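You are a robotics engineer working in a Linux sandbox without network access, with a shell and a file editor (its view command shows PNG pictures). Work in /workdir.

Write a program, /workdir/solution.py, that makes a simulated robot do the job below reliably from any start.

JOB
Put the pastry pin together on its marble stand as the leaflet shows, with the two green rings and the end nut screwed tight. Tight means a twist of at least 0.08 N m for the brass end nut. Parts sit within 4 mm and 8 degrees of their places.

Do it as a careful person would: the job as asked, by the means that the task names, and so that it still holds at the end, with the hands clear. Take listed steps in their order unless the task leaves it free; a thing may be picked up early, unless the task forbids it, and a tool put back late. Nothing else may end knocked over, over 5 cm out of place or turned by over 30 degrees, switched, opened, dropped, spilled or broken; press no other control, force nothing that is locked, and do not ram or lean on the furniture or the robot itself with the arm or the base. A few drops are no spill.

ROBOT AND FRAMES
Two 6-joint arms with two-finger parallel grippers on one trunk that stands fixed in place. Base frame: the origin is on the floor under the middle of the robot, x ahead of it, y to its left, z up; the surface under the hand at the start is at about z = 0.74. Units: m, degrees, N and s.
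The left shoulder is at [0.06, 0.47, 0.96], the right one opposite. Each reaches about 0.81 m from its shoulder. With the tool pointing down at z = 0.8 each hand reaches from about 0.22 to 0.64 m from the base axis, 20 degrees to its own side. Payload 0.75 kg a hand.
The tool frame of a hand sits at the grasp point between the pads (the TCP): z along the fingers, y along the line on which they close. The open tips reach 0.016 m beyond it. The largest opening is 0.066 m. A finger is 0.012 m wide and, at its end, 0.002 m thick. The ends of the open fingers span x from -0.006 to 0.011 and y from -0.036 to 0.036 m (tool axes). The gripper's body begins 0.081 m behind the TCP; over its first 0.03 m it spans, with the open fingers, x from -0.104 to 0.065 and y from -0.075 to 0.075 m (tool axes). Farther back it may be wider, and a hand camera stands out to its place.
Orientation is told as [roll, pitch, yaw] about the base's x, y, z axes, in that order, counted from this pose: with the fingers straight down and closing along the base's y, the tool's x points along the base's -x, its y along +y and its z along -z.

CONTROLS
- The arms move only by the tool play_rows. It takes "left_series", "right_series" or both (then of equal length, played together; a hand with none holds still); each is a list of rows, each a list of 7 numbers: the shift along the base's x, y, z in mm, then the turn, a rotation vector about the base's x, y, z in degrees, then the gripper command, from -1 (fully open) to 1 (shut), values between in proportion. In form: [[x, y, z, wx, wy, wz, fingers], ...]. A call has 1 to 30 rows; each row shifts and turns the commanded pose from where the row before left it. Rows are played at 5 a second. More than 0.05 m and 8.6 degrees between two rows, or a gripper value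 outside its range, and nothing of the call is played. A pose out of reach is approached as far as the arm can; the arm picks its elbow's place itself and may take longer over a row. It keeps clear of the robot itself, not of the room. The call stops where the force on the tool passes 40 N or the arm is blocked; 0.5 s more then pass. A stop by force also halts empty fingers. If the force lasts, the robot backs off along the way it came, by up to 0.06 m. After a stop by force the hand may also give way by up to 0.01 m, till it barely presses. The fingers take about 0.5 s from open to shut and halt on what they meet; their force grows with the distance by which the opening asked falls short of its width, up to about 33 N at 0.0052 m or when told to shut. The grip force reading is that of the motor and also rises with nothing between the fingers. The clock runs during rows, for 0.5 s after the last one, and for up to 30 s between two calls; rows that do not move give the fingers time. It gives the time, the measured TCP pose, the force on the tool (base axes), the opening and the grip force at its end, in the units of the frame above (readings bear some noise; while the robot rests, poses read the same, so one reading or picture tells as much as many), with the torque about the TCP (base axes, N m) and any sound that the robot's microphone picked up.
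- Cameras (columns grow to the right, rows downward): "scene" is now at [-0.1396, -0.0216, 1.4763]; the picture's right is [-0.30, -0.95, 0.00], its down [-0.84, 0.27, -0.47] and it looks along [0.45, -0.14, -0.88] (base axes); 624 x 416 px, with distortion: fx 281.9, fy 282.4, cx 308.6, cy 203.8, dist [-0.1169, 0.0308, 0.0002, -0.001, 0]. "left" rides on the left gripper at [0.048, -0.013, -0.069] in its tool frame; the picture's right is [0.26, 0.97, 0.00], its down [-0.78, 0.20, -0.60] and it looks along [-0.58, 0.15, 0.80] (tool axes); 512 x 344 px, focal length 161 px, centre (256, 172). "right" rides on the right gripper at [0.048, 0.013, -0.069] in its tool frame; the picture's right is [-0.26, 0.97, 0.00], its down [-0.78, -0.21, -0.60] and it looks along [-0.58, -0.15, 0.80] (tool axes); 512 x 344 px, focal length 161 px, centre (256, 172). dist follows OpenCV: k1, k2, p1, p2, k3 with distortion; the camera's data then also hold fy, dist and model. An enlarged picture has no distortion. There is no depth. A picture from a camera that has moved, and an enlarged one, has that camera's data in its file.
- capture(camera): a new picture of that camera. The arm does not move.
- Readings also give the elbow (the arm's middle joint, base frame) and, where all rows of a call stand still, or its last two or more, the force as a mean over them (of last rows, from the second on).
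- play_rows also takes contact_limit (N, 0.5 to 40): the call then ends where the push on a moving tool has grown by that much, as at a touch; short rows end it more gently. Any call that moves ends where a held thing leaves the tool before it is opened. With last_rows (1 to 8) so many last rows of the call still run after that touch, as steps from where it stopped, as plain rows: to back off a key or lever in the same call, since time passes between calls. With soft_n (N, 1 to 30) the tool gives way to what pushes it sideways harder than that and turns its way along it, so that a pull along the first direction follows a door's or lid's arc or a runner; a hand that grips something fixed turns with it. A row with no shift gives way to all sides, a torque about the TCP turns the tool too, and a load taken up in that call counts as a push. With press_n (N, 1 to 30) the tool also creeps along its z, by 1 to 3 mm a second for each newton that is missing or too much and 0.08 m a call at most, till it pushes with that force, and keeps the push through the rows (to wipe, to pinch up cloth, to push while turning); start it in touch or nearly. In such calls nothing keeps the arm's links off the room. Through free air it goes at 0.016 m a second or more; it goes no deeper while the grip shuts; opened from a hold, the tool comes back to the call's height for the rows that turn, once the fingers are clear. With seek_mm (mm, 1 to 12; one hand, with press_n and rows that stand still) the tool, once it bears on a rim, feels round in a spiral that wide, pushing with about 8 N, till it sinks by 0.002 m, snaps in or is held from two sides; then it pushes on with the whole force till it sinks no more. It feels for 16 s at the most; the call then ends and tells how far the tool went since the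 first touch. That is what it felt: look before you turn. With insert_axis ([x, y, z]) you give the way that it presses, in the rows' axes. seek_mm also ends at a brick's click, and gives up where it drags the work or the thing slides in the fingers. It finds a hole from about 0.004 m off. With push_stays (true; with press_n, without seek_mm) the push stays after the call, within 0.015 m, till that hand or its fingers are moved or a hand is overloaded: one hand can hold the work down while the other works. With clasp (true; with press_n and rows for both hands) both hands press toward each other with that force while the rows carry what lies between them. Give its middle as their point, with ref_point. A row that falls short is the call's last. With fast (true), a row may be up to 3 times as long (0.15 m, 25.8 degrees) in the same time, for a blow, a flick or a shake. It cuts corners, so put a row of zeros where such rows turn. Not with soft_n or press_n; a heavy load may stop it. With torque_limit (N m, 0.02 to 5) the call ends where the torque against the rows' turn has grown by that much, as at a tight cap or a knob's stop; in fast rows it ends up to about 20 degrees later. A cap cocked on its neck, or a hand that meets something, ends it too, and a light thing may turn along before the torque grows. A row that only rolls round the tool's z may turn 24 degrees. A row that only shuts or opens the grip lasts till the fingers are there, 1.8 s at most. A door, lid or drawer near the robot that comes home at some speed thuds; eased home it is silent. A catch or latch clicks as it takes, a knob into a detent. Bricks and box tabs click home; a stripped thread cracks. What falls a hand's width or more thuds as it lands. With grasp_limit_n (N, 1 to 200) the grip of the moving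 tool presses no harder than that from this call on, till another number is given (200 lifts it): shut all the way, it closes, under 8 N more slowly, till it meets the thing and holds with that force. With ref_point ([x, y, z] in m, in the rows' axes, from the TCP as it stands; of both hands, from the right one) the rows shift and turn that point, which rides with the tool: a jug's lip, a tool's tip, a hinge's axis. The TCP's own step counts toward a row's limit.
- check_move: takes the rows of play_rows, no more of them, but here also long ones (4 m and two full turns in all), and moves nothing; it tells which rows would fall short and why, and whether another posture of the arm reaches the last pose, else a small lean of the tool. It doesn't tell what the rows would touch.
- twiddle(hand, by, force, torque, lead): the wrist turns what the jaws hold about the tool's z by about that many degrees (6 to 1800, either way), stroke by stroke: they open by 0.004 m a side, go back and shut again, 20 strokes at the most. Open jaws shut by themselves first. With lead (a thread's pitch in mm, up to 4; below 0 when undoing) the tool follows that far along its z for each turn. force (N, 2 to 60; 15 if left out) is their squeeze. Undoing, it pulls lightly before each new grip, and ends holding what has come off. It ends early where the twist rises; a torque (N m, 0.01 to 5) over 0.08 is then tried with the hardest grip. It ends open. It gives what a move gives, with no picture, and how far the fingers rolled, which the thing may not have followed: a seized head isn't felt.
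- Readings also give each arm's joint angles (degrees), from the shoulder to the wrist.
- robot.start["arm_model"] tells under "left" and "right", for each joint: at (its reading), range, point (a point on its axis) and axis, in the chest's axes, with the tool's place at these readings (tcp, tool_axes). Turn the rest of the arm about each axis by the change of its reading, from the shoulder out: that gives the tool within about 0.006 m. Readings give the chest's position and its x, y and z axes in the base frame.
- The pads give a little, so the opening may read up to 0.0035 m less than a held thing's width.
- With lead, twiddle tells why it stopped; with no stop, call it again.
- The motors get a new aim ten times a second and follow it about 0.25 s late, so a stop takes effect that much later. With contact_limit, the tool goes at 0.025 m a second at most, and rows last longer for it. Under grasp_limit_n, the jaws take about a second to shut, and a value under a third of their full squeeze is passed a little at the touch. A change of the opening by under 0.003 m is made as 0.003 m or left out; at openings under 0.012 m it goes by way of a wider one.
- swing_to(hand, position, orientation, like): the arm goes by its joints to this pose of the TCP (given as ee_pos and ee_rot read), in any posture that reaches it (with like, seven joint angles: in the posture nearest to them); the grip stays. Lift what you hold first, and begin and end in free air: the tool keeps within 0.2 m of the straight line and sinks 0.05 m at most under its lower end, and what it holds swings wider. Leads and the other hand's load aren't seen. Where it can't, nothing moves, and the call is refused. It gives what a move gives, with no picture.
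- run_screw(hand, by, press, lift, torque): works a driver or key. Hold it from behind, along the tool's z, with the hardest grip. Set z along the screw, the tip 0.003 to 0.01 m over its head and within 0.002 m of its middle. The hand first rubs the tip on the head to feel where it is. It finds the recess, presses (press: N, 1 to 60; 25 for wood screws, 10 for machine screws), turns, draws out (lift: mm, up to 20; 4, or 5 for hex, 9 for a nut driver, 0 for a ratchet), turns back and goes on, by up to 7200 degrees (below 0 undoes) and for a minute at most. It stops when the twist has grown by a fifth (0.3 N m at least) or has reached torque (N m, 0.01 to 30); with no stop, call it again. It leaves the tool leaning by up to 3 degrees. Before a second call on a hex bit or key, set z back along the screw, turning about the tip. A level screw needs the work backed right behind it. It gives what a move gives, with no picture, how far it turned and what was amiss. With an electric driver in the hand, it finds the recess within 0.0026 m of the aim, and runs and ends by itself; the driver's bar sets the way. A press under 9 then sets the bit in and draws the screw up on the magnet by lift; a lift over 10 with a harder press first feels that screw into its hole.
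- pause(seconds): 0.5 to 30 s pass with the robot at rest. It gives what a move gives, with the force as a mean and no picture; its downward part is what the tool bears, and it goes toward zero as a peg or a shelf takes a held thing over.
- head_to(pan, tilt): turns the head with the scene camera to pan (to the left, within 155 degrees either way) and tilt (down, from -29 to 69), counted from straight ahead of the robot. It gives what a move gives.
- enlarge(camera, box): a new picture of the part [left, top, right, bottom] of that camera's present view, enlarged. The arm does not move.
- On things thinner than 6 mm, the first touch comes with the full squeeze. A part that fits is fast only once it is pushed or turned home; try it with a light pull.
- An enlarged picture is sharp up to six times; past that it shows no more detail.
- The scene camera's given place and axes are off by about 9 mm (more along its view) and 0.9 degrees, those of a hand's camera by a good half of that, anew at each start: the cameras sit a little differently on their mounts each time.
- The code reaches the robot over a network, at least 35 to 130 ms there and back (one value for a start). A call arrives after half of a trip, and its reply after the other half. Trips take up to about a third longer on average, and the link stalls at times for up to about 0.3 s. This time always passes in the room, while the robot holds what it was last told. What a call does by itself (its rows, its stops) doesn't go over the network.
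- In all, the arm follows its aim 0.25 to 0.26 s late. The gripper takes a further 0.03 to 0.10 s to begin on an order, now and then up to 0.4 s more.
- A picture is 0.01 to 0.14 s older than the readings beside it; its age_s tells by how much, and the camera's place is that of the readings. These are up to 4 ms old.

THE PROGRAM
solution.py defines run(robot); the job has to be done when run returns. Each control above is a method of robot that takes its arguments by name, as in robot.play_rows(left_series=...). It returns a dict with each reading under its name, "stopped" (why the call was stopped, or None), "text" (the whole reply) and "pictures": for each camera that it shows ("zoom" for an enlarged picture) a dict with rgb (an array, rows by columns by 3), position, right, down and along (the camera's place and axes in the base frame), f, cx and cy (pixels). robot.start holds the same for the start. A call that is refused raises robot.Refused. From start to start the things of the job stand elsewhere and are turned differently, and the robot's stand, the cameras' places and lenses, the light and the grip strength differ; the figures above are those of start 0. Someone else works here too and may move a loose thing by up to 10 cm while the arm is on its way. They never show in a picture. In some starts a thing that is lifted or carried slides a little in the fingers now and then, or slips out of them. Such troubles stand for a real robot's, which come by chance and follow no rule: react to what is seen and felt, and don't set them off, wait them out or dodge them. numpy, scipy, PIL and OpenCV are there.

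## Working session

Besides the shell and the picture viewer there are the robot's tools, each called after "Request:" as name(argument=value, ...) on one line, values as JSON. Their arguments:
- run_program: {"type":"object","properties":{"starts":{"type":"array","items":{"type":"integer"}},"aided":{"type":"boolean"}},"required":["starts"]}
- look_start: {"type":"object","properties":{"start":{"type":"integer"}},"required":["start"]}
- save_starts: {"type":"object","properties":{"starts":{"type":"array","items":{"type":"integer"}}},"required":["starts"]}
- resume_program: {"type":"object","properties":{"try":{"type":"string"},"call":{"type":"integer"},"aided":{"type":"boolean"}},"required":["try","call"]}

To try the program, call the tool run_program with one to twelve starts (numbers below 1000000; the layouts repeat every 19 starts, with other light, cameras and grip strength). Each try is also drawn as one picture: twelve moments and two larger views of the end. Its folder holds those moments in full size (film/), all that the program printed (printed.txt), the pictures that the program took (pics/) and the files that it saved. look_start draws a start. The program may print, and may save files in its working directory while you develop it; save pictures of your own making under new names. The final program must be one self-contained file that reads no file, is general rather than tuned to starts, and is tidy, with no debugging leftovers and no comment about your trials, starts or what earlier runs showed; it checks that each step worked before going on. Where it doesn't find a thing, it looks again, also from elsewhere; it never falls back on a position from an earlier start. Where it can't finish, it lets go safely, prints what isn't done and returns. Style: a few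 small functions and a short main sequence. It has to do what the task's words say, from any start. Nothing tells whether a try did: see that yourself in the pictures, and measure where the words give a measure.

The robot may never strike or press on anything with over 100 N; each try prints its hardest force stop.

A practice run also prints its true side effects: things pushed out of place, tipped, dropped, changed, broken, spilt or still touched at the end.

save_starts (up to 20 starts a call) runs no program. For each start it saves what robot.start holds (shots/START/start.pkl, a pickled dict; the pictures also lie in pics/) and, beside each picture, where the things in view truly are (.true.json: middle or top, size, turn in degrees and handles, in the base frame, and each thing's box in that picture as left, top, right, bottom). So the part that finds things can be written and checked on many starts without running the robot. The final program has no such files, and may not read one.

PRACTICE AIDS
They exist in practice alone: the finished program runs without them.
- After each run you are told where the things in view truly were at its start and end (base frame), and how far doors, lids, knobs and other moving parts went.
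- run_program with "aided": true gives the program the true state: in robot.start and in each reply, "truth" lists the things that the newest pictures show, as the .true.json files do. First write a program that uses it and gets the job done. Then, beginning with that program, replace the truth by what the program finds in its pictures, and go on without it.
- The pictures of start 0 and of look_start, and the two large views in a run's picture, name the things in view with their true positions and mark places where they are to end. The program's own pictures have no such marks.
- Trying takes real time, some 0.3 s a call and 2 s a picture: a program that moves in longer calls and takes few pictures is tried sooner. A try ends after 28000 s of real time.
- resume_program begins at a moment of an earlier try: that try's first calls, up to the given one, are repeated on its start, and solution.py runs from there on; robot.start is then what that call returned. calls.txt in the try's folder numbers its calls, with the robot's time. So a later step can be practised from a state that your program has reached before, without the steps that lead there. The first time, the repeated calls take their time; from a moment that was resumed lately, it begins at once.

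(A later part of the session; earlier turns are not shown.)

```bash
cd /workdir; cat src/e_task.py
```

```text
# ---------------------------------------------------------------- handling

class Grip:
    """A way to hold a part that is `width` wide at `station`; `penalty` counts against choosing it."""

    def __init__(self, station, tilt, depth, width, opening, penalty=0):
        self.pose = hold(station, tilt, (3, 0, depth))
        self.depth, self.width, self.opening, self.penalty = depth, width, opening, penalty
        lever = np.eye(6)
        lever[0, 4], lever[1, 3] = np.radians([-station, station])
        self.slack = lever @ spread(2, 0.6, 2, 0.5, 3, 0) @ lever.T


BARREL_GRIPS = [Grip(0, tilt, 5, 48, 66) for tilt in (72, 90, 108, -72, -90, -108)]
RING_GRIP = Grip(3, 30, 12, 56, 66)
ROD_GRIPS = [Grip(-28, tilt, 5, 8, 34, abs(tilt - 90) / 5) for tilt in (90, 70, 110, -90)]
HANDLE_GRIPS = [Grip(56, 50, 8, 25, 50)] + [Grip(40, tilt, 8, 25, 50, 15) for tilt in (50, 70, 90, 110)]
NUT_GRIPS = [Grip(6.3, 35, 12, 26, 48)] + [Grip(6.3, tilt, 12, 26, 48, 10) for tilt in (15, 60, 85)]
TURNING_GRIPS = [Grip(50, tilt, 8, 25, 40) for tilt in (80, 65, 95, 50)]
BACKSTOP = Grip(-4, 50, 15.5, 0, 37)
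RING_SEAT, FLANGE_SEAT, NUT_SEAT, ROD_LENGTH = 84.5, 90, 160, 260


class Course:
    """The tool's poses that keep a grip lined up with a thing while its measured pose changes."""

    def __init__(self, bench, arm, goal, grip, outs=(0,), part=None):
        self.arm, self.goal, self.grip = arm, goal, grip
        places = [goal.pose @ shift(z=out) for out in outs]
        obstacles = bench.obstacles(arm.load, goal, part, *(bench.mounted() if goal.on else ()))
        self.cost, self.spin = best_spin(arm, places, grip.pose, obstacles, grip.opening)
        self.cost += grip.penalty

    def at(self, out=0, rise=0):
        if self.cost == np.inf:
            raise Trouble(f'the {self.arm.name} hand cannot reach the {self.goal.name}')
        held = inv(self.arm.pose) @ self.arm.load.pose if self.arm.load else self.grip.pose
        return lifted(self.goal.pose @ shift(z=out) @ turn(z=self.spin) @ inv(held), rise)


def easiest(courses):
    return min(courses, key=lambda course: course.cost)


def see_pin(bench, arm, reach, focus=None):
    """Measure the stand and all that lies on it with the hand's camera."""
    free = {bench.stand: NUDGED, **{part: SLIDING for part in bench.mounted()}}
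    if not bench.look(arm, list(free), free, reach, focus):
        raise Trouble(f'the {arm.name} hand does not see the stand')


def shut(arm, grip, part):
    arm.grip = grip
    arm.set_fingers(0)
    if not arm.holds():
        raise Trouble(f'the {arm.name} hand has not got the {part.name}')


def grasp(bench, course):
    """Bring the open fingers round a part from above, looking at it on the way, and shut them."""
    arm, part = course.arm, course.goal
    arm.set_fingers(course.grip.opening)
    travel(bench, arm, course.at(rise=50))
    for reach, rise, within in ((20, 22, 3), (5, 0, 1.3)):
        if part.on:
            see_pin(bench, arm, reach / 2)
        elif not bench.look(arm, [part], {part: part.doubt}, reach):
            raise Trouble(f'the {part.name} is not where it was')
        arm.settle(course.at(rise=rise), within, stride=7)
    shut(arm, course.grip, part)


def take_up(arm, part):
    part.put(arm.pose @ arm.grip.pose, arm)
    arm.load = part


def pick(bench, course):
    grasp(bench, course)
    course.goal.rested = course.goal.pose
    take_up(course.arm, course.goal)
    course.arm.line(pose([0, 0, 40]) @ course.arm.pose, stride=8)


def fetch(bench, part, arms, grips, seat, outs):
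    """Have the part in hand, held so that it can go to its seat; returns its course there."""
    if part.on in bench.arms:
        return Course(bench, part.on, seat, part.on.grip, outs)
    ways = [(Course(bench, arm, part, grip), Course(bench, arm, seat, grip, outs, part)) for arm in arms for grip in grips]
    there, onward = min(ways, key=lambda way: way[0].cost + way[1].cost)
    onward.at()
    pick(bench, there)
    return onward


def leave_on(arm, support):
    """From now on the load is borne by this thing, or by the table if there is none."""
    arm.load.put(arm.load.pose, support)
    arm.load = arm.way_back = None


def open_hand(arm):
    arm.relax()
    arm.set_fingers(arm.grip.opening)


def line_up(bench, course, out, rises, see=None, within=1.0):
    """Bring the held part in line with its seat, `out` mm short of it, looking from each height on the way."""
    arm, focus = course.arm, carry(course.goal.pose, grid([-35, 35], [-35, 35], [out - 30, out]))
    travel(bench, arm, course.at(out + 8, rises[0]))
    for reach, rise in zip((10, 4, 4), [*rises[1:], 0]):
        see() if see else see_pin(bench, arm, reach, focus)
        arm.settle(course.at(out + rise / 4, rise), 3 if rise else within, stride=8)
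    arm.way_back = arm.pose


def advance(arm, part, seat, out, stride=3):
    """Move the hand straight along the pin until the part that it grips should be `out` mm from its seat."""
    arm.line(pose(seat.pose[:3, 2] * (out - offset(part, seat)[2])) @ arm.pose, stride, learn=False)


def check_seated(bench, part, seat, within):
    if part not in bench.inspect() or offset(part, seat)[2] > within or norm(offset(part, seat)[:2]) > 6:
        raise Trouble(f'the {part.name} has not gone onto its seat')


def withdraw(bench, arm):
    """Bring the hand home. It keeps a load that is free of the pin, and lets go of all else."""
    if arm.load and not arm.holds():
        leave_on(arm, None)
    if arm.command == 1 and not arm.load:
        open_hand(arm)
    target, arm.way_back = arm.way_back, None
    if target is not None:
        arm.line(target, stride=6, learn=False)
    if arm.pose[2, 3] < TABLE + 90 and arm.solve(lifted(arm.pose, 50)) is not None:
        arm.line(lifted(arm.pose, 50))
    go_home(bench, arm)


def in_the_way(bench, part, margin=0):
    """Whether a part on the table is under the pin, or where the hands have to work at its ends."""
    across, _, along = offset(part, bench.cradle)
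    return abs(along) < 340 and abs(across) < margin + (95 if part.shape is HANDLE else 65)


def put_down(bench, arm):
    """Set a long load back where it was taken from, and a small one on a free spot out of the way."""
    part = arm.load
    spots = [Thing('table', part.shape, part.rested)]
    if part not in (bench.barrel, bench.axle):
        taken = cKDTree(np.vstack(bench.obstacles(part))[:, :2])
        places = grid(np.arange(280, 620, 15), np.arange(0, 400, 15) * arm.side, [part.rested[2, 3]])
        spots = [Thing('table', part.shape, pose(place, part.rested[:3, :3])) for place in places]
        spots = [spot for spot in spots if not in_the_way(bench, spot, 15)]
        spots.sort(key=lambda spot: -taken.query(carry(spot.pose, part.shape.cloud)[:, :2])[0].min().clip(0, 45)
                   + norm(spot.pose[:3, 3] - part.rested[:3, 3]) / 20)
    course = easiest(Course(bench, arm, spot, arm.grip) for spot in spots[:8])
    travel(bench, arm, course.at(rise=40))
    arm.settle(course.at(rise=5), within=2, stride=6)
    arm.line(course.at(rise=-1.5), stride=2, learn=False)
    leave_on(arm, None)
    open_hand(arm)


def hand_over(bench, giver, taker):
    """Pass the ring from one hand to the other, whose fingers take it crosswise from behind."""
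    ring, fingers, obstacles, ways = giver.load, finger_shape(66), bench.obstacles(giver.load), []
    for x, y, spin, quarter in grid([330, 380, 430], [-60, 0, 60], np.arange(0, 360, 15), [-90, 90]):
        place = lying(x, y, 140, 90 * giver.side) @ turn(z=spin)
        tools = [place @ inv(RING_GRIP.pose), place @ turn(z=quarter) @ turn(y=180) @ inv(RING_GRIP.pose)]
        ways.append((sum(cost(arm, tool, fingers, obstacles) for arm, tool in zip((giver, taker), tools)), tools[0], quarter))
    _, tool, quarter = min(ways, key=lambda way: way[0])
    travel(bench, giver, tool)
    giver.relax()
    taker.set_fingers(66)

    def behind(out):
        return ring.pose @ turn(z=quarter) @ turn(y=180) @ shift(z=out) @ inv(RING_GRIP.pose)

    travel(bench, taker, behind(60))
    taker.way_back = taker.pose
    for out, reach in ((18, 14), (0, 4)):
        if not bench.look(taker, [ring], {ring: spread(3, 3, 3, 1, 2, 0)}, reach):
            raise Trouble('the ring is not seen in the other hand')
        taker.settle(behind(out), within=1.3 + out / 10, stride=6)
    shut(taker, RING_GRIP, ring)
    take_up(taker, ring)
    giver.load = taker.way_back = None
    giver.way_back = shift(y=45 * giver.side) @ giver.pose
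    withdraw(bench, giver)


# ---------------------------------------------------------------- the steps

ENOUGH_TWIST = 0.14
HEAD_TILTS, MOST_STEPS, MOST_SETBACKS = (46, 50, 43), 30, 9


def move_aside(bench, part, grips):
    if not bench.left.load:
        pick(bench, easiest(Course(bench, bench.left, part, grip) for grip in grips))
    put_down(bench, bench.left)


def lay_barrel(bench):
    course = fetch(bench, bench.barrel, bench.arms, BARREL_GRIPS, bench.cradle, (0,))
    arm = course.arm
    travel(bench, arm, course.at(rise=45))
    for rise, reach in ((12, 12), (3, 4)):
        see_pin(bench, arm, reach)
        arm.settle(course.at(rise=rise), within=1.3, stride=6)
    arm.line(course.at(rise=-1), learn=False)
    leave_on(arm, bench.stand)
    bench.barrel.put(bench.cradle.pose, bench.stand)


def centre_barrel(bench):
    """Slide the barrel, with all that is on it, to the middle of the stand."""
    excess = bench.cradle.pose[:3, 2] * offset(bench.barrel, bench.cradle)[2]
    course = easiest(Course(bench, arm, bench.barrel, grip) for arm in bench.arms for grip in BARREL_GRIPS)
    grasp(bench, course)
    course.arm.settle(pose(-excess) @ course.arm.pose, within=1.2, stride=2, learn=False)
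    bench.barrel.put(bench.cradle.pose, bench.stand)


def ring_on(bench, arm):
    return any(ring.on is bench.barrel and norm(offset(ring, bench.seat(arm.side, RING_SEAT))) < 8 for ring in bench.rings)


def back_up_barrel(bench, arm):
    """Set the fingertips against the barrel's shoulder or ring, so that it cannot give way."""
    course = Course(bench, arm, bench.seat(arm.side, RING_SEAT + (4.5 if ring_on(bench, arm) else -4.5)), BACKSTOP, (0, 20))
    arm.set_fingers(BACKSTOP.opening)
    line_up(bench, course, 14, (45,), within=2)
    arm.settle(course.at(), within=1.3, stride=4)
    arm.relax()


def fit_ring(bench, arm):
    other = bench.left if arm is bench.right else bench.right
    if not arm.load and not other.load:
        courses = [Course(bench, hand, ring, RING_GRIP) for hand in bench.arms for ring in bench.rings if not ring.on]
        pick(bench, min(courses, key=lambda course: course.cost + 15 * (course.arm is other)))
    if other.load:
        hand_over(bench, other, arm)
    back_up_barrel(bench, other)
    course = Course(bench, arm, bench.seat(arm.side, RING_SEAT), RING_GRIP, (0, 20))
    line_up(bench, course, 14, (45, 0))
    arm.line(course.at(-2), stride=3, learn=False)
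    check_seated(bench, arm.load, course.goal, 3.5)
    leave_on(arm, bench.barrel)


def insert_axle(bench, seat):
    """Feed the axle in, held where it balances, until the fingers are near the barrel."""
    arm, axle = bench.right, bench.axle
    course = fetch(bench, axle, [arm], ROD_GRIPS, seat, (ROD_LENGTH + 5, 46))

    def see():
        if axle not in bench.inspect():
            raise Trouble('the axle is not seen in the hand')

    line_up(bench, course, ROD_LENGTH + 8, (45, 0, 0), see, 1.5)
    arm.line(course.at(ROD_LENGTH - 20), stride=3, learn=False)
    check_seated(bench, axle, seat, ROD_LENGTH - 12)
    arm.line(course.at(46), stride=6, learn=False)
    check_seated(bench, axle, seat, 70)
    leave_on(arm, bench.barrel)
    axle.put(seat.pose @ shift(z=offset(axle, seat)[2]), bench.barrel)
    open_hand(arm)
    arm.line(lifted(arm.pose, 50))


def rod_tip(bench):
    return Thing('rod', place=shift(z=-ROD_LENGTH) @ turn(y=180), on=bench.axle)


def take_hold(bench, arm, part, grips):
    """Grip a part that is on the pin, and hold it still."""
    grasp(bench, easiest(Course(bench, arm, part, grip) for grip in grips))
    arm.relax()


def push_home(bench, arm, part, seat):
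    """Push a part that the hand grips along the pin against its seat."""
    for beyond in (2, 4):
        advance(arm, part, seat, -beyond, stride=4)
        part.put(seat.pose, bench.barrel)
        arm.relax()
        if part in bench.inspect() and offset(part, seat)[2] < 2:
            return
    raise Trouble(f'the {part.name} does not go home')


def fit_axle(bench):
    seat = bench.seat(-1, FLANGE_SEAT)
    back_up_barrel(bench, bench.left)
    if bench.axle not in bench.mounted():
        insert_axle(bench, seat)
    take_hold(bench, bench.right, bench.axle, HANDLE_GRIPS)
    push_home(bench, bench.right, bench.axle, seat)


def fit_handle(bench):
    arm, handle, seat = bench.left, bench.handle, bench.seat(1, FLANGE_SEAT)
    take_hold(bench, bench.right, bench.axle, HANDLE_GRIPS)
    if handle in bench.mounted():
        take_hold(bench, arm, handle, HANDLE_GRIPS)
    else:
        course = fetch(bench, handle, [arm], HANDLE_GRIPS, rod_tip(bench), (8, -80))
        line_up(bench, course, 7, (115,), within=1.3)
        arm.line(course.at(-18), stride=2, learn=False)
        check_seated(bench, handle, course.goal, -11)
        advance(arm, handle, seat, 15, stride=6)
        leave_on(arm, bench.barrel)
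    push_home(bench, arm, handle, seat)


class Crank:
    """Turns the axle by its handle with the right hand, stroke by stroke."""

    def __init__(self, bench):
        self.bench, self.arm = bench, bench.right
        obstacles, fingers, self.stroke = bench.obstacles(bench.nut, *bench.mounted()), finger_shape(40), []
        for grip in TURNING_GRIPS:
            run = []
            for spin in range(200, 341, 5):
                held = turn(z=spin) @ inv(grip.pose)
                run = run + [held] if cost(self.arm, self.tool(held), fingers, obstacles) < 12 else []
                if len(run) > len(self.stroke):
                    self.stroke = run
        if len(self.stroke) < 5:
            raise Trouble('the right hand has no room to turn the axle')
        self.angle, self.arm.grip = 5 * (len(self.stroke) - 1), TURNING_GRIPS[0]
        open_hand(self.arm)
        self.arm.line(self.tool(self.stroke[len(self.stroke) // 2]))
        self.swing(self.stroke[len(self.stroke) // 2:])

    def tool(self, held, out=0):
        return self.bench.cradle.pose @ turn(y=180) @ shift(z=FLANGE_SEAT + out) @ held

    def swing(self, helds, out=0, learn=True):
        path = [self.arm.solve(self.tool(held, out)) for held in helds]
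        if any(q is None for q in path):
            raise Trouble('the right hand cannot follow the turn')
        self.arm.follow(path, learn)

    def turn(self, push=0):
        """One stroke and the way back; returns the twist that the left hand feels in the nut."""
        shut(self.arm, self.arm.grip, self.bench.axle)
        self.swing(self.stroke[-2::-1], -push, learn=False)
        loaded = self.felt()
        self.arm.set_fingers(self.arm.grip.opening)
        self.swing(self.stroke[1:])
        return loaded - self.felt()

    def felt(self):
        arm, nut = self.bench.left, self.bench.cradle.pose @ shift(z=NUT_SEAT)
        torque = arm.reply['left_torque'] + np.cross((arm.pose - nut)[:3, 3] / 1000, arm.reply['left_ft_force'])
        return torque @ nut[:3, 2]


def start_nut(bench, crank):
    """Set the nut on the rod's tip, turn the thread in, and try it with a light pull."""
    arm, nut = bench.left, bench.nut
    shut(crank.arm, crank.arm.grip, bench.axle)
    crank.arm.relax()
    course = fetch(bench, nut, [arm], NUT_GRIPS, rod_tip(bench), (10, -10))
    line_up(bench, course, 4, (50, 25), within=0.8)
    if nut not in bench.inspect():
        raise Trouble('the nut is not seen in the hand')
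    advance(arm, nut, course.goal, -3.5, stride=1.5)
    arm.relax()
    for _ in range(500 // crank.angle):
        crank.turn(push=1.5)
    advance(arm, nut, course.goal, 7, stride=2)
    if not {nut, bench.axle} <= set(bench.inspect()) or offset(nut, course.goal)[2] > 1:
        raise Trouble('the thread has not taken')
    leave_on(arm, bench.barrel)


def fit_nut(bench):
    arm, nut, seat = bench.left, bench.nut, bench.seat(1, NUT_SEAT)
    take_hold(bench, bench.right, bench.axle, HANDLE_GRIPS)
    crank = Crank(bench)
    if nut in bench.mounted():
        take_hold(bench, arm, nut, NUT_GRIPS)
    else:
        start_nut(bench, crank)
    centred = gap(nut.pose, bench.cradle.pose @ shift(z=NUT_SEAT))[:3]
    target, twists = pose(centred) @ arm.pose, [0]
    for part, distance in ((bench.barrel, 0), (nut, NUT_SEAT)):
        part.put(bench.cradle.pose @ shift(z=distance), part.on)
    for _ in range(3600 // crank.angle):
        for _ in range(2):
            if norm(gap(arm.pose, target)[:3]) > 1.8:
                arm.line(target, stride=2, learn=False)
                arm.relax()
        twists.append(crank.turn())
        if min(twists[-2:]) > ENOUGH_TWIST:
            check_seated(bench, nut, seat, 2.5)
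            bench.twist = min(twists[-2:])
            return
    raise Trouble('the nut does not get tight')


def next_step(bench):
    """What is to be done next, in the leaflet's order; None when the pin is finished."""
    mounted = bench.mounted()

    def home(part, side):
        return bench.nut in mounted or part in mounted and norm(offset(part, bench.seat(side, FLANGE_SEAT))) < 3.5

    for part, grips, before in ((bench.handle, HANDLE_GRIPS, bench.axle), (bench.nut, NUT_GRIPS, bench.handle)):
        if before not in mounted and part not in mounted and (part.on or in_the_way(bench, part)):
            return f'move the {part.name} aside', partial(move_aside, part=part, grips=grips)
    if bench.barrel not in mounted:
        return 'lay the barrel on the stand', lay_barrel
    if abs(offset(bench.barrel, bench.cradle)[2]) > (2.2 if bench.twist else 9):
        return 'centre the barrel', centre_barrel
    for arm in bench.arms:
        if not ring_on(bench, arm):
            return f'fit the {arm.name} ring', partial(fit_ring, arm=arm)
    if not home(bench.axle, -1):
        return 'fit the axle', fit_axle
    if not home(bench.handle, 1):
        return 'fit the loose handle', fit_handle
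    return None if bench.twist else ('screw the nut tight', fit_nut)


def get_ready(bench):
    """Find the things and set cameras and arms right, as far as that is still to be done."""
    if not bench.things:
        for arm in bench.arms:
            arm.swing_home()
            calibrate_camera(arm)
        bench.survey()
    for arm in bench.arms:
        if not arm.calibrated:
            bench.refresh()
            calibrate_joints(bench, arm)
            withdraw(bench, arm)


def hands_home(bench):
    for arm in sorted(bench.arms, key=lambda arm: arm.load is not None):
        withdraw(bench, arm)


def let_go(bench):
    """Set down what is held and take the hands away."""
    for arm in bench.arms:
        with suppress(Trouble, bench.robot.Refused):
            withdraw(bench, arm)
            if arm.load:
                put_down(bench, arm)
                withdraw(bench, arm)


def run(robot):
    bench, task, setbacks = Bench(robot), 'find the parts', 0
    bench.turn_head(HEAD_TILTS[0])
    for _ in range(MOST_STEPS):
        try:
            get_ready(bench)
            hands_home(bench)
            bench.refresh()
            if not (step := next_step(bench)):
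                return print(f'The pin is together; the nut took a twist of {bench.twist:.2f} N m.')
            task, action = step
            action(bench)
        except (Trouble, robot.Refused) as trouble:
            print(f'While trying to {task}: {trouble}.')
            setbacks += 1
            if setbacks == MOST_SETBACKS:
                break
            bench.turn_head(HEAD_TILTS[setbacks % len(HEAD_TILTS)])
    let_go(bench)
    print(f'Not done: {task}, and the steps after it.')
```

```bash
cd /workdir; cat src/c_vis.py src/d_bench.py
```

```text
# ---------------------------------------------------------------- seeing

class Thing:
    """A shape that stands in the room or rides on another thing or on an arm.

    `doubt` tells in which ways its pose may vary as it rests, `rested` where it was picked up.
    """

    def __init__(self, name, shape=None, place=np.eye(4), on=None):
        self.name, self.shape, self.local, self.on = name, shape, place, on
        self.error, self.doubt, self.rested = np.zeros(6), None, None

    @property
    def pose(self):
        return (self.on.pose @ self.local if self.on else self.local) @ twist(self.error)

    def put(self, place, on=None):
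        self.local, self.on, self.error = inv(on.pose) @ place if on else place, on, np.zeros(6)


class View:
    """A picture without distortion, and the camera that took it."""

    def __init__(self, camera, picture, screens=()):
        self.camera, self.screens, self.rgb, self.focal = camera, list(screens), picture['rgb'], picture['f']
        self.centre = np.array([picture['cx'], picture['cy']]) - 0.5
        self.size = np.array(self.rgb.shape[1::-1])
        self.image = cv2.GaussianBlur(np.sqrt(self.rgb.astype(np.float32) + 4) * 16, (0, 0), 0.8)
        self.maps = None

    def pixels(self, points):
        return points[..., :2] / np.maximum(points[..., 2:], 1) * self.focal + self.centre

    def project(self, points):
        return self.pixels(carry(inv(self.camera.pose), points))

    def sample(self, image, points):
        column, row = (self.project(points) + 0.5).astype(int).clip(0, self.size - 1).T
        return image[row, column]

    def outline(self, thing, others, border=-4):
        """The thing's edge points that nothing hides, in its own frame, and their normals in the picture."""
        eye, place = self.camera.pose[:3, 3], thing.pose
        points, directions = thing.shape.edges(carry(inv(place), eye))
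        world = carry(place, points)
        pixels = self.project(world)
        along = unit(self.project(carry(place, points + directions * 0.1)) - pixels)
        seen = (pixels > -border).all(1) & (pixels < self.size + border).all(1)
        for other in {thing, *others, *self.screens}:
            back = inv(other.pose)
            seen[seen] = ~other.shape.hides(carry(back, eye), carry(back, world[seen]))
        return points[seen], along[seen, ::-1] * [-1, 1]

    def match(self, pixels, normals, span):
        """How far along each normal the nearest clear edge lies, and how clear it is."""
        steps = np.arange(-span - 1, span + 1.5, 0.5)
        colours = 0
        for aside in (-1.5, 0, 1.5):
            spots = (pixels + aside * normals[:, ::-1] * [1, -1])[:, None] + steps[:, None] * normals[:, None]
            colours += cv2.remap(self.image, np.float32(spots), None, cv2.INTER_LINEAR, None, cv2.BORDER_REPLICATE)
        slope = norm(colours[:, 4:] - colours[:, :-4], axis=2) / 6
        before, here, after, steps = slope[:, :-2], slope[:, 1:-1], slope[:, 2:], steps[3:-3]
        merit = (here >= after) * (here > before) * np.sqrt(here) * np.exp(-2 * (steps / span) ** 2)
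        best = np.arange(len(pixels)), merit.argmax(1)
        a, b, c = before[best], here[best], after[best]
        return steps[best[1]] + 0.25 * ((a - c) / (a - 2 * b + c - 1e-6)).clip(-1, 1), (merit[best] > 0) * b * b / (b * b + 9)

    def scores(self, things, shifts):
        """How well the picture's edges suit the things at each of many shifts."""
        if self.maps is None:
            across, down = [cv2.Sobel(self.image, cv2.CV_32F, *d, scale=1 / 8) for d in ((1, 0), (0, 1))]
            self.maps = []
            for c, s in np.float32([(np.cos(a), np.sin(a)) for a in np.arange(12) * np.pi / 12]):
                edge = (norm(across * c + down * s, axis=2) - 1.5 * norm(down * c - across * s, axis=2)).clip(0)
                edge = cv2.GaussianBlur(cv2.dilate(edge / (edge + 4), np.ones((5, 5))), (0, 0), 1.7)
                self.maps.append(np.pad(edge, 1, constant_values=0.2))
        back = inv(self.camera.pose)
        shifts = np.float32(shifts @ back[:3, :3].T).T
        marks = []
        for thing in things:
            points, normals = self.outline(thing, things, border=200)
            marks += zip(carry(back @ thing.pose, points), np.arctan2(normals[:, 1], normals[:, 0]))
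        marks, total = marks[::len(marks) // 130 + 1], np.zeros(shifts.shape[1])
        for point, angle in marks:
            moved = shifts + np.float32(point)[:, None]
            spots = moved[:2] * (self.focal / moved[2].clip(1)) + np.float32(self.centre[:, None] + 1.5)
            column, row = spots.astype(int).clip(0, self.size[:, None] + 1)
            total += self.maps[round(angle * 12 / np.pi) % 12][row, column]
        return total / max(len(marks), 1)


def spread(*sigmas):
    return np.diag(np.array(sigmas, float) ** 2)


def fit(view, things, free, guess=None, spans=(9, 6, 4, 2.5, 2)):
    """Adjust the errors of `free` ({owner: covariance}) until the things' edges lie on the picture's.

    `guess` moves all the things roughly to where they are seen. Returns the share of their
    edges that is found in the picture, and the covariance that is left.
    """
    start = np.concatenate([owner.error for owner in free])
    values, vectors = np.linalg.eigh(block_diag(*free.values()))
    basis = vectors[:, values > 1e-9] * np.sqrt(values[values > 1e-9])
    ends = np.cumsum([len(owner.error) for owner in free])

    def pixels(x, outlines, move=np.eye(4)):
        for owner, error in zip(free, np.split(start + basis @ x, ends)):
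            owner.error = error
        return view.project(np.vstack([carry(move @ t.pose, o[0]) for t, o in zip(things, outlines)]))

    x = np.zeros(basis.shape[1])
    for k, span in enumerate(spans if guess is None else (50, *spans)):
        outlines = [view.outline(thing, things) for thing in things]
        now, normals = pixels(x, outlines), np.vstack([o[1] for o in outlines])
        if len(now) < 15:
            return 0, None
        if k == 0 and guess is not None:
            miss, weight = ((pixels(x, outlines, guess) - now) * normals).sum(1), np.ones(len(now))
        else:
            miss, weight = view.match(now, normals, span)
        slope = np.array([((pixels(x + d, outlines) - now) * normals).sum(1) for d in np.eye(len(x)) * 1e-3]).T * 1e3
        step = 0 * x
        for softness in (2, 4, 4, 4):
            weighted = slope.T * weight / (1 + ((miss - slope @ step) * softness / span) ** 2) / 4
            information = weighted @ slope + np.eye(len(x))
            step = np.linalg.solve(information, weighted @ miss - x)
        x = x + step
        pixels(x, outlines)
    return (weight * (abs(miss) < 1.1)).sum() / max(len(miss), 30), basis @ inv(information) @ basis.T


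def enlarged(robot, name, lens, points, most):
    """An enlarged picture of the points (given in the camera's frame); lens is a plain picture."""
    size = np.array(lens['rgb'].shape[1::-1])
    flat = points[:, :2] / points[:, 2:].clip(10)
    flat = flat * (1 + lens.get('dist', [0])[0] * (flat ** 2).sum(1, keepdims=True).clip(0, 1))
    spots = (flat * lens['f'] + [lens['cx'], lens['cy']]).clip(0, size)
    half = size / 2 * np.clip(max(np.ptp(spots, axis=0) / size), 1 / most, 1)
    middle = ((spots.max(0) + spots.min(0)) / 2).clip(half, size - half)
    box = [int(edge) for edge in np.r_[middle - half, middle + half]]
    return robot.enlarge(camera=name, box=box)['pictures']['zoom']


def joined(pictures):
    """One wide picture out of several enlarged ones of the same view."""
    focal = pictures[0]['f']
    corners = np.vstack([(np.array([(0, 0), p['rgb'].shape[1::-1]]) - [p['cx'], p['cy']]) * focal / p['f'] for p in pictures])
    centre, size = -corners.min(0), np.ptp(corners, axis=0).astype(int)
    rgb = np.zeros((size[1], size[0], 3), np.uint8)
    for border in (cv2.BORDER_REPLICATE, cv2.BORDER_TRANSPARENT):
        for p in pictures:
            scale = focal / p['f']
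            warp = np.c_[np.eye(2) * scale, centre - 0.5 - scale * (np.array([p['cx'], p['cy']]) - 0.5)]
            cv2.warpAffine(p['rgb'], warp, tuple(size.tolist()), rgb, borderMode=border)
    return {'rgb': rgb, 'f': focal, 'cx': centre[0], 'cy': centre[1]}


# ---------------------------------------------------------------- what stands where

AXIS_HEIGHT = 49.9
SURVEYED = grid(np.arange(-210, 211, 3), np.arange(-450, 451, 3), [0])
LEVEL = spread(9, 0.5, 9, 0.3, 3, 0)
UPRIGHT = spread(9, 9, 0.3, 0.3, 0.3, 0)
FALLEN = spread(9, 3, 9, 3, 5, 0)
SLIDING = spread(0.4, 0.4, 1, 0.25, 0.25, 0)
NUDGED = spread(1, 0, 1, 0, 0.5, 0)
TINTS = {'green ring': lambda green, blue, light: (green > 0.45) & (green - blue > 0.3),
         'loose handle': lambda green, blue, light: (light < -0.3) & (green < 0.1),
         'end nut': lambda green, blue, light: (blue < -0.3) & (green > -0.2)}


class Bench:
    """The arms and all that is known about the table."""

    def __init__(self, robot):
        self.robot, self.arms = robot, []
        self.left, self.right = Arm(robot, 'left', self.arms), Arm(robot, 'right', self.arms)
        self.neck = Thing('neck')
        self.head, self.lens = Thing('scene', on=self.neck), None
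        self.stand, self.leaflet = Thing('stand', STAND), Thing('leaflet', LEAFLET)
        self.cradle = Thing('stand', place=shift(y=AXIS_HEIGHT), on=self.stand)
        self.barrel, self.axle = Thing('barrel', BARREL), Thing('axle', AXLE)
        self.handle, self.nut = Thing('loose handle', HANDLE), Thing('end nut', NUT)
        self.rings = [Thing('green ring', RING), Thing('green ring', RING)]
        self.parts = [self.barrel, self.axle, self.handle, self.nut, *self.rings]
        self.things, self.clutter, self.twist = [], np.zeros((0, 3)), 0

    def mounted(self):
        return [part for part in self.parts if part.on in (self.stand, self.barrel)]

    def seat(self, side, distance):
        """A place on the barrel's axis, with its z pointing outward on that side."""
        return Thing('pin', place=turn(y=90 - 90 * side) @ shift(z=distance), on=self.barrel)

    def obstacles(self, *but):
        """Points on the known things, and on the clutter."""
        return np.vstack([carry(t.pose, t.shape.cloud) for t in self.things if t not in but]), self.clutter

    def turn_head(self, tilt):
        self.robot.head_to(pan=0, tilt=tilt)
        self.lens = picture = self.robot.capture(camera='scene')['pictures']['scene']
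        axes = Rotation.from_matrix(np.c_[picture['right'], picture['down'], picture['along']])
        self.neck.put(pose(np.array(picture['position']) * 1000, axes.as_matrix()))

    def scene_view(self, *regions):
        """A picture from the head that takes in all these sets of points."""
        back = inv(self.head.pose)
        return View(self.head, joined([enlarged(self.robot, 'scene', self.lens, carry(back, points), 6) for points in regions]))

    def table_view(self):
        return self.scene_view(*[grid([260, 640], span, [TABLE, TABLE + 60]) for span in ([-440, 20], [-20, 440])])

    def survey(self):
        """Find the large things from the head; they also set the camera's pose right."""
        view, self.things = self.table_view(), []
        found = self.search(view, self.stand, spread(9, 14, 9, 0, 3, 0))
        level = shift(z=TABLE - self.stand.pose[2, 3])
        self.stand.put(level @ self.stand.pose)
        self.head.put((level if found else np.eye(4)) @ self.head.pose, self.neck)
        if not (found and self.search(view, self.barrel) and self.search(view, self.axle)):
            self.things = []
            raise Trouble('the stand, the barrel or the axle is not found')
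        fit(view, self.things, {self.head: spread(9, 9, 9, 0.9, 0.9, 0.9), self.stand: spread(9, 0, 9, 0, 3, 0),
                                self.barrel: LEVEL, self.axle: LEVEL})
        self.search(view, self.leaflet)

    def refresh(self):
        """See whether all is still where it was; look for what is not, with the hands' cameras too."""
        view, steps = self.table_view(), np.arange(-6, 6.1, 1.5)
        for thing in [self.stand, *self.parts]:
            if thing.on is None:
                view.screens, doubt = self.things, NUDGED * 9 if thing is self.stand else thing.doubt
                if thing not in self.things or not self.measure(view, [thing], {thing: doubt}, grid(steps, steps, [0]), least=0.6):
                    self.find(view, thing)
        if self.mounted():
            for part in set(self.mounted()) - set(self.inspect()):
                self.find(view, part)
        self.map_clutter(view)

    def find(self, view, thing):
        table = SURVEYED[::50] + [450, 0, TABLE]
        if not (self.search(view, thing) or any(self.search(arm.view(table), thing) for arm in self.arms if arm.calibrated)):
            raise Trouble(f'the {thing.name} is not found')

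    def resting_poses(self, thing):
        """The ways in which the thing may rest, the usual one first, with how each may vary."""
        across, around = range(63, 118, 3), range(0, 360, 4)
        if thing is self.stand:
            return [([lying(450, 0, 0, h) for h in across], LEVEL)]
        if thing is self.leaflet:
            return [([lying(*self.stand.pose[:2, 3] + [110, 0], 0, h) for h in across], LEVEL)]
        if thing is self.barrel:
            return [([lying(450, 0, 41, h) for h in across], LEVEL), ([lying(450, 0, 26, h) for h in around[:45]], FALLEN)]
        if thing is self.axle:
            return [([lying(450, 0, 26, h - 180) @ shift(z=95) for h in across], LEVEL),
                    ([lying(450, 0, 15, h) @ turn(x=-3.3) @ shift(z=95) for h in around], FALLEN)]
        (bottom, radius), top = thing.shape.outer[0], thing.shape.outer[-1, 0]
        ways = [([shift(450, 0, TABLE - bottom)], UPRIGHT)]
        if thing in self.rings:
            return ways + [([lying(450, 0, 12, h) @ turn(x=-lean) for h in around[::10] for lean in (55, 70, 82)], spread(5, 5, 4, 8, 8, 0))]
        return ways + [([lying(450, 0, radius, h) @ turn(x=5.5 * (thing is self.handle)) for h in around[::3]], FALLEN),
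                       ([shift(450, 0, TABLE + top) @ turn(x=180)], UPRIGHT)]

    def search(self, view, thing, doubt=None):
        """Look for the thing all over the table."""
        others = [other for other in self.things if other not in (thing, self.leaflet)]
        tinted, before, tried = self.tinted(view, thing), (thing.pose, thing.on), [(0.45, None, None)]
        nearby, steps = cv2.dilate(cv2.blur(tinted, (15, 15)), np.ones((31, 31))).clip(0, 0.35), np.arange(-6, 6.1, 1.5)
        region = SURVEYED / 3 if thing is self.leaflet else SURVEYED
        for rank, (places, usual) in enumerate(self.resting_poses(thing)):
            scores, view.screens = [], []
            for place in places:
                thing.put(place)
                spots = carry(place, thing.shape.corners.mean(0)) + region
                scores.append(view.scores([thing], region) * view.sample(nearby, spots))
            scores, view.screens = np.array(scores), others
            for _ in range(6):
                k, spot = np.unravel_index(scores.argmax(), scores.shape)
                scores[:, norm(region - region[spot], axis=1) < 15] = 0
                thing.put(pose(region[spot]) @ places[k])
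                if all(norm(thing.pose[:3, 3] - other.pose[:3, 3]) > 25 for other in others):
                    quality = self.measure(view, [thing], {thing: usual if doubt is None else doubt}, grid(steps, steps, [0]))
                    quality *= min(1, tinted[silhouette(view, thing) > 0].mean() / 0.45)
                    tried.append((quality - 0.05 * (rank > 0), thing.pose, usual))
            merit, place, usual = max(tried, key=lambda entry: entry[0])
            if merit > 0.72:
                break
        if place is None:
            thing.put(*before)
            return False
        thing.put(place)
        thing.doubt = usual
        self.things += [thing] * (thing not in self.things)
        return True

    @staticmethod
    def tinted(view, thing):
        """Which pixels have the thing's colour, judged against the table's."""
        if thing.name not in TINTS:
            return np.ones(view.rgb.shape[:2], np.float32)
        red, green, blue = np.log(cv2.GaussianBlur(view.rgb, (0, 0), 1) + 6.0).transpose(2, 0, 1)
        table = SURVEYED[::50] * 0.65 + [470, 40, TABLE]
        return np.float32(TINTS[thing.name](*[c - np.median(view.sample(c, table)) for c in (green - red, blue - green, green)]))

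    def map_clutter(self, view):
        """Take every sharp edge that no known thing explains for something low that stands there."""
        slope = norm(np.dstack([cv2.Sobel(view.image, cv2.CV_32F, *d, scale=1 / 8) for d in ((1, 0), (0, 1))]), axis=2)
        for thing in self.things:
            slope[cv2.dilate(silhouette(view, thing), np.ones((11, 11))) > 0] = 0
        spots = grid(np.arange(240, 660, 7), np.arange(-480, 481, 7), [TABLE])
        spots = spots[view.sample(cv2.dilate(slope, np.ones((7, 7))), spots) > 9]
        self.clutter = np.vstack([spots + [0, 0, height] for height in (12, 29)])

    def inspect(self):
        """Measure from the head how far each part lies along the pin; returns the parts that are seen."""
        parts, carriers = self.mounted(), [arm for arm in self.arms if arm.load]
        shown = [self.stand, *parts] + [arm.load for arm in carriers]
        view = self.scene_view(np.vstack([carry(t.pose, t.shape.corners * 1.1) for t in shown]))
        hands = [Thing('hand', shape, on=arm) for arm in self.arms for shape in (BULK, finger_shape(arm.opening))]
        view.screens, steps = self.things + hands, np.arange(-12, 12.1, 0.75)
        if not self.measure(view, [self.stand], {self.stand: NUDGED * 9}, grid(steps, steps, [0])):
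            raise Trouble('the head does not see the stand')
        along = steps[:, None] * self.stand.pose[:3, 2]
        seen = [part for part in parts if self.measure(view, [part], {part: SLIDING * 9}, along)]
        return seen + [arm.load for arm in carriers if self.see_load(view, arm, 10, swings=arm.load is self.axle)]

    def look(self, arm, things, free, reach=5, focus=None, turns=(0,)):
        """Measure things with the hand's camera; this corrects both their poses and the arm's."""
        if focus is None:
            focus = np.vstack([carry(thing.pose, thing.shape.corners) for thing in things])
        view = arm.view((focus[:, None] + grid(*[[-reach - 8, reach + 8]] * 2, [0])).reshape(-1, 3), self.things)
        if arm.load and not (self.see_load(view, arm, 3, least=0.6) or self.see_load(view, arm, 10)):
            raise Trouble(f'the {arm.load.name} is not seen in the hand')
        steps = np.arange(-reach, reach + 0.1, 1 + reach / 40)
        shifts = grid(steps, steps, np.linspace(-1, 1, 5) * min(reach, 5 + reach / 5))
        return self.measure(view, things, {arm: arm.doubt, **free}, shifts, pivots(pose(things[0].pose[:3, 3]) @ turn(x=90), turns))

    def see_load(self, view, arm, reach, least=0.45, swings=True):
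        """Measure how the load has slid and swung between the fingers."""
        steps, length = np.arange(-reach, reach + 0.1), np.ptp(arm.load.shape.corners, axis=0).max()
        shifts = grid(steps, [-1, 0, 1], steps) @ arm.pose[:3, :3].T
        moves = pivots(arm.pose @ shift(z=arm.grip.depth), steps * min(2.5, 330 / length) if swings else [0])
        doubt = arm.grip.slack * reach / 3 if swings else SLIDING * 4
        return self.measure(view, [arm.load], {arm.load: doubt}, shifts, moves, least)

    @staticmethod
    def measure(view, things, free, shifts, moves=(np.eye(4),), least=0.45):
        """Search the shifts after each of the moves, and fit from the best.

        Returns the fit's quality; a poor fit is undone and gives 0.
        """
        before, eye, found = {owner: owner.error for owner in free}, view.camera, []
        for move in moves:
            view.camera = Thing('trial', place=inv(move) @ eye.pose)
            scores = view.scores(things, shifts @ move[:3, :3])
            found.append((scores.max(), pose(shifts[scores.argmax()]) @ move))
        view.camera = eye
        quality, doubt = fit(view, things, free, max(found, key=lambda entry: entry[0])[1])
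        for owner in free:
            if quality < least:
                owner.error = before[owner]
            elif isinstance(owner, Arm):
                owner.doubt = doubt[:15, :15]
            else:
                owner.put(owner.pose, owner.on)
        return quality * (quality >= least)


def offset(thing, seat):
    """The thing's place as seen from its seat."""
    return carry(inv(seat.pose), thing.pose[:3, 3])


def silhouette(view, thing):
    mask = np.zeros(view.rgb.shape[:2], np.uint8)
    corners = view.project(carry(thing.pose, thing.shape.corners)).clip(0, view.size - 1).astype(np.int32)
    return cv2.fillConvexPoly(mask, cv2.convexHull(corners), 1)


# ---------------------------------------------------------------- planning

ROOM = np.array([8, 8, 20, 20, 20, 20])


def hold(station, tilt, pinch=(2, 0, 12)):
    """A part's pose in the tool that pinches its axis at `station`, leaning from it by `tilt`."""
    return pose(pinch) @ turn(x=180) @ turn(y=tilt) @ shift(z=-station)


def clearance(tool, points, *solids):
    """The room round each piece of the solids, which are given in the tool's frame."""
    near = carry(inv(tool), points[norm(points - tool[:3, 3], axis=1) < 270])
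    return np.concatenate([solid.distances(near) for solid in solids])


def heights(tool, solid):
    """How high each piece of the solid is above the table or the robot's own deck."""
    pieces = [carry(tool, piece).T for piece in solid.pieces]
    return np.array([(z - np.where(x < DECK_FRONT, DECK_TOP, TABLE)).min() for x, _, z in pieces])


def cost(arm, tool, fingers, obstacles):
    """How cramped and how strained the arm is with its tool at this pose."""
    q = arm.solve(tool)
    if q is None or heights(tool, BULK).min() < 8:
        return np.inf
    known, clutter = [clearance(tool, points, fingers, BULK) for points in obstacles]
    known[2:] = np.minimum(known[2:], heights(tool, BULK))
    crowding = [((ROOM - room).clip(0) ** 2).sum() / 10 + 30 * (room < 1).sum() for room in (known, clutter)]
    strain = np.array([45 - q[2], 25 - q[4], abs(q[3]) - 140, abs(q[5]) - 145]).clip(0)
    return crowding[0] + crowding[1] / 4 + (strain ** 2).sum() / 25 + norm(q - arm.home) / 100


def best_spin(arm, places, held, obstacles, opening=66, step=10):
    """The cheapest turn about the part's axis for taking it through the places, and its cost."""
    fingers, costs = finger_shape(opening), []
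    for spin in range(0, 360, step):
        tools = [place @ turn(z=spin) @ inv(held) for place in places]
        reached = all(arm.solve(tool) is not None and arm.solve(lifted(tool, 50)) is not None for tool in tools)
        costs.append((max(cost(arm, tool, fingers, obstacles) for tool in tools) if reached else np.inf, spin))
    return min(costs)


def lifted(tool, rise):
    """The tool's pose moved upward, square to the line on which the fingers close."""
    return pose(unit([0, 0, 1] - tool[2, 1] * tool[:3, 1]) * rise) @ tool


def travel(bench, arm, target):
    """Swing the arm to the target on the lowest way that keeps clear of things."""
    goal, points = arm.solve(target), np.vstack(bench.obstacles(arm.load))
    if goal is None:
        raise Trouble(f'the {arm.name} arm cannot reach its goal')
    solids = [finger_shape(arm.opening), BULK]
    if arm.load:
        solids.append(Solid([carry(inv(arm.pose) @ arm.load.pose, arm.load.shape.corners)]))

    def room(q):
        tool = arm.tool_at(q)
        return min(clearance(tool, points, *solids).min(), *[heights(tool, solid).min() for solid in solids])

    def raised(tool, rise):
        inward = unit((arm.shoulder[:3, 3] - tool[:3, 3]) * [1, 1, 0])
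        return arm.solve(pose(inward * rise / 3 + [0, 0, rise]) @ tool)

    enough, ways = min(30, room(arm.joints) - 3, room(goal) - 3), []
    for rises in sorted(grid(*[[0, 40, 90, 160]] * 2), key=sum):
        stops = [raised(tool, rise) for tool, rise in zip((arm.pose, target), rises) if rise]
        if all(stop is not None for stop in stops):
            path = arm.sweep(stops + [goal])
            ways.append((min(map(room, path)), path))
            if ways[-1][0] >= enough:
                break
    arm.follow(max(ways, key=lambda way: way[0])[1])


def go_home(bench, arm):
    if norm(arm.joints - arm.home) > 5:
        travel(bench, arm, arm.tool_at(arm.home))
        arm.swing_home()


# ---------------------------------------------------------------- calibration

def calibrate_camera(arm):
    """Find how the hand's camera sits on its mount from where it sees the fingers."""
    for opening in (66, 40, 55):
        arm.set_fingers(opening)
        view = View(arm.camera, arm.robot.capture(camera=arm.name)['pictures'][arm.name])
        free = {arm.camera: spread(5, 5, 5, 0.5, 0.5, 0.5)}
        if Bench.measure(view, [arm.fingers()], free, grid(*[np.arange(-16, 17, 1.6)] * 3), least=0.65):
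            return
    raise Trouble(f'the {arm.name} camera does not show the fingers')


def calibrate_joints(bench, arm):
    """Look at the stand from postures that differ as much as they can."""
    centre = shift(*bench.stand.pose[:2, 3], TABLE + 25)
    obstacles, fingers = bench.obstacles(), finger_shape(66)
    tools = [centre @ turn(z=spin) @ inv(hold(0, tilt, (10, 0, 115))) for tilt in (-45, -25, 20, 35) for spin in range(0, 360, 15)]
    tools = [tool for tool in tools if cost(arm, tool, fingers, obstacles) < 12 and clearance(tool, np.vstack(obstacles), fingers, BULK).min() > 38]
    visited, seen = [arm.home], 0
    while seen < 4:
        tools = [tool for tool in tools if arm.solve(tool) is not None]
        if not tools or len(visited) > 9:
            raise Trouble(f'the {arm.name} hand cannot see the stand')
        apart = [min(norm((arm.solve(tool) - q) * [3, 2, 2, 1, 1, 0.7]) for q in visited) for tool in tools]
        travel(bench, arm, tools.pop(np.argmax(apart) if seen else np.argmin(apart)))
        visited.append(arm.joints)
        reach, turns = (28, (-3, 0, 3)) if seen else (50, (-7, -3.5, 0, 3.5, 7))
        seen += bench.look(arm, [bench.stand, bench.barrel], {bench.barrel: spread(1.5, 1.5, 1.5, 0.3, 0.5, 0)}, reach, turns=turns) > 0
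    arm.calibrated = True
```

```bash
cd /workdir; cat src/dbg.py src/dbg_draw.py src/x_0.py mk.sh lg.sh; ls runs | tail; ls runs/033_start8 | head -30
```

```text
import pickle,time as _time,traceback,sys,io
_fit=fit; _n=[0]; QUIET=[False]; LOG=open('log.txt','w'); CALLS=[0]; RAW=open('raw.txt','w'); T0=_time.time()
def log(*a): print(f'[{CALLS[0]}]',*a,file=LOG,flush=True)
def fit(view,things,free,guess=None,**k):
    before={o:o.pose for o in free}; on={o:o.on.pose for o in free if getattr(o,'on',None)}
    q,c=_fit(view,things,free,guess,**k)
    if not QUIET[0]:
        if getattr(view,'number',None) is None: _n[0]+=1; view.number=_n[0]; view.drawn=[]
        view.drawn+=[t for t in things if t not in view.drawn]
        cv2.imwrite(f'f{view.number:03d}.jpg',draw(view,view.drawn)[...,::-1])
        log(f'f{view.number:03d}',view.camera.name,round(float(q),2),*[f'{o.name[-6:]}{np.round(gap(inv(on[o])@before[o],inv(o.on.pose)@o.pose) if o in on else gap(before[o],o.pose),1)}' for o in free])
    return q,c
_search=Bench.search
def search(self,view,thing,*a,**k):
    QUIET[0]=True; r=_search(self,view,thing,*a,**k); QUIET[0]=False; log('search',view.camera.name,thing.name,r,thing.pose[:3,3],thing.pose[:3,2]); return r
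Bench.search=search
_settle=Arm.settle
def settle(self,*a,**k):
    MISS.clear(); r=_settle(self,*a,**k); log('settle',self.name,*MISS); return r
MISS=[]; _line=Arm.line
def line(self,target,*a,**k):
    _line(self,target,*a,**k); g=gap(self.pose,target); MISS.append(f'{g[:3].round(1)}{norm(g[3:]):.1f}')
Arm.line=line
Arm.settle=settle
_setf=Arm.set_fingers
def set_fingers(self,o,**k):
    _setf(self,o,**k)
    if not o: log('fingers',self.name,o,'->',round(self.opening,1),self.reply[self.name+'_grasp_force'])
Arm.set_fingers=set_fingers
_ti=Trouble.__init__
def _tinit(s,*a): log('TROUBLE',*a,'@',' < '.join(f.name for f in traceback.extract_stack()[-2:-8:-1])); Exception.__init__(s,*a)
Trouble.__init__=_tinit
_at=Course.at
def at(s,*a,**k):
    if not getattr(s,'told',0): s.told=1; log('COURSE',s.arm.name,s.goal.name,'cost',round(s.cost,1),'spin',s.spin,'pen',s.grip.penalty)
    return _at(s,*a,**k)
Course.at=at
_turn=Crank.turn
def cturn(s,*a,**k):
    r=_turn(s,*a,**k); log('twist',s.angle,round(r,2)); return r
Crank.turn=cturn
_adv=advance
def advance(arm,part,seat,out,**k):
    a=offset(part,seat); p=arm.pose; _adv(arm,part,seat,out,**k); log('ADVANCE',part.name,a.round(1),out,'moved',gap(p,arm.pose)[:3].round(1))
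_cs=check_seated
def check_seated(bench,part,seat,within):
    try: _cs(bench,part,seat,within)
    finally: log('SEATED',part.name,offset(part,seat).round(1),within)
class Proxy:
    def __init__(s,r): s._r=r; s.start=r.start; s.Refused=r.Refused
    def __getattr__(s,n):
        def f(**k):
            try: r=getattr(s._r,n)(**k)
            except s.Refused as e: log('REFUSED',n,e); raise
            CALLS[0]+=1
            print(CALLS[0],n,str({a:(len(b),b[:2]) if 'series' in a else b for a,b in k.items()}),'\n   ',r['text'].replace('\n',' | '),file=RAW,flush=True)
            if r.get('stopped'): log('STOPPED',r['stopped'])
            odd=[l for l in r['text'].split('\n') if any(w in l for w in('heard','sound','slid','slip','microph'))]
            if odd: log('SOUND',odd)
            if 'truth' in r and n=='enlarge' and k['camera']=='scene':
                for t in r['truth']: TRUTH[t['name']+str(t['centre'][1]>0 if 'orange' in t['name'] else '')]=t
                LAST[:]=r['truth']
            return r
        return f
TRUTH={}; LAST=[]
def truth(bench):
    r=bench.robot.capture(camera='scene')
    if 'truth' in r:
        st=[t for t in r['truth'] if 'stand' in t['name']]
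        if not st: return log('TRUE no stand')
        y=st[0]['yaw']%180; S=lying(*np.array(st[0]['centre'][:2])*1000,AXIS_HEIGHT,y)
        log('TRUE',st[0]['centre'],y,*[f"| {n} {np.round(carry(inv(S),np.array(t['centre'])*1000))} t{t['tilt']}" for n in ('barrel','green','axle','loose','brass') for t in r['truth'] if n in t['name']])
class _P(pickle.Pickler):
    def persistent_id(s,o):
        if isinstance(o,Proxy): return 'robot'
        if isinstance(o,type) and o.__name__ in('Bench','Arm','Thing','Lathe','Solid','Grip','Course'): return 'c'+o.__name__
        for k in('STAND','LEAFLET','BARREL','RING','HANDLE','AXLE','NUT'):
            if o is globals()[k]: return 'c'+k
def checkpoint(bench):
    with open(f'c{CALLS[0]}.pkl','wb') as f:
        pickle.dump((CALLS[0],bench.robot.start),f); _P(f).dump(bench)
def restore(robot,path):
    class U(pickle.Unpickler):
        def persistent_load(s,p): return robot if p=='robot' else globals()[p[1:]]
    with open('/workdir/runs/'+path+'.pkl','rb') as f:
        CALLS[0],robot.start=pickle.load(f); b=U(f).load()
    for a in b.arms: a.pair=b.arms
    return b
_next=next_step
def next_step(bench):
    step=_next(bench); S=bench.cradle.pose
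    log('HEAD',*[f"| {t.name} {np.round(carry(inv(S),t.pose[:3,3]),1)}" for t in bench.mounted()]); truth(bench); checkpoint(bench)
    log('STEP',step and step[0],f'real {_time.time()-T0:.0f}s'); return step
_run=run; RESUME=None
def run(robot):
    global Bench
    robot=Proxy(robot)
    if RESUME:
        b=restore(robot,RESUME); Bench.__new__=lambda *a: b; Bench.__init__=lambda *a: None
    _run(robot)

np.set_printoptions(precision=2,suppress=True,linewidth=220)
def draw(view,things,k=1):
    im=cv2.resize(view.rgb,None,fx=k,fy=k,interpolation=cv2.INTER_CUBIC)
    for t in things:
        for p in view.project(carry(t.pose,view.outline(t,things)[0])):
            cv2.circle(im,tuple(int(a) for a in ((p+.5)*k-.5)*16),int(10),(255,0,255),-1,cv2.LINE_AA,4)
    return im
def sheet(name,ims,cols=2):
    h=max(i.shape[0] for i in ims); w=max(i.shape[1] for i in ims); rows=-(-len(ims)//cols)
    W=np.zeros((h*rows,w*cols,3),np.uint8)
    for k,i in enumerate(ims): W[h*(k//cols):,w*(k%cols):][:i.shape[0],:i.shape[1]]=i
    cv2.imwrite(name,W[...,::-1])

#!/bin/bash
cd /workdir/src
cat a_geom.py b_arm.py c_vis.py d_bench.py $(ls e_task.py 2>/dev/null) dbg_draw.py > ../lib.py
cat ../lib.py dbg.py $1 > ../solution.py
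#!/bin/bash
# lg.sh RUN 'grep pattern' [firstPic nPics]
d=$(ls -d /workdir/runs/$1* | head -1)
sed 's/  */ /g; s/\[ /[/g; s/-0\. /0 /g; s/-0\.\]/0]/g; s/\. / /g; s/\.\]/]/g' $d/log.txt | grep -E "${2:-.}" | cut -c1-${W:-260}
tail -n 12 $d/printed.txt
[ -n "$3" ] && python3 /workdir/tile.py /workdir/v/b.png 4 $(ls $d/f[0-9]*.jpg | tail -n +$3 | head -n ${4:-8})
true
026_start0
027_start0
028_start0
029_start0
030_start0
031_start0
032_start2
033_start13
033_start6
033_start8
c104.pkl
c148.pkl
c186.pkl
c256.pkl
c279.pkl
c319.pkl
c345.pkl
c383.pkl
c410.pkl
c43.pkl
c437.pkl
c458.pkl
c473.pkl
c488.pkl
c70.pkl
calls.txt
f001.jpg
f002.jpg
f003.jpg
f004.jpg
f005.jpg
f006.jpg
f007.jpg
f008.jpg
f009.jpg
f010.jpg
f011.jpg
f012.jpg
f013.jpg
f014.jpg
```

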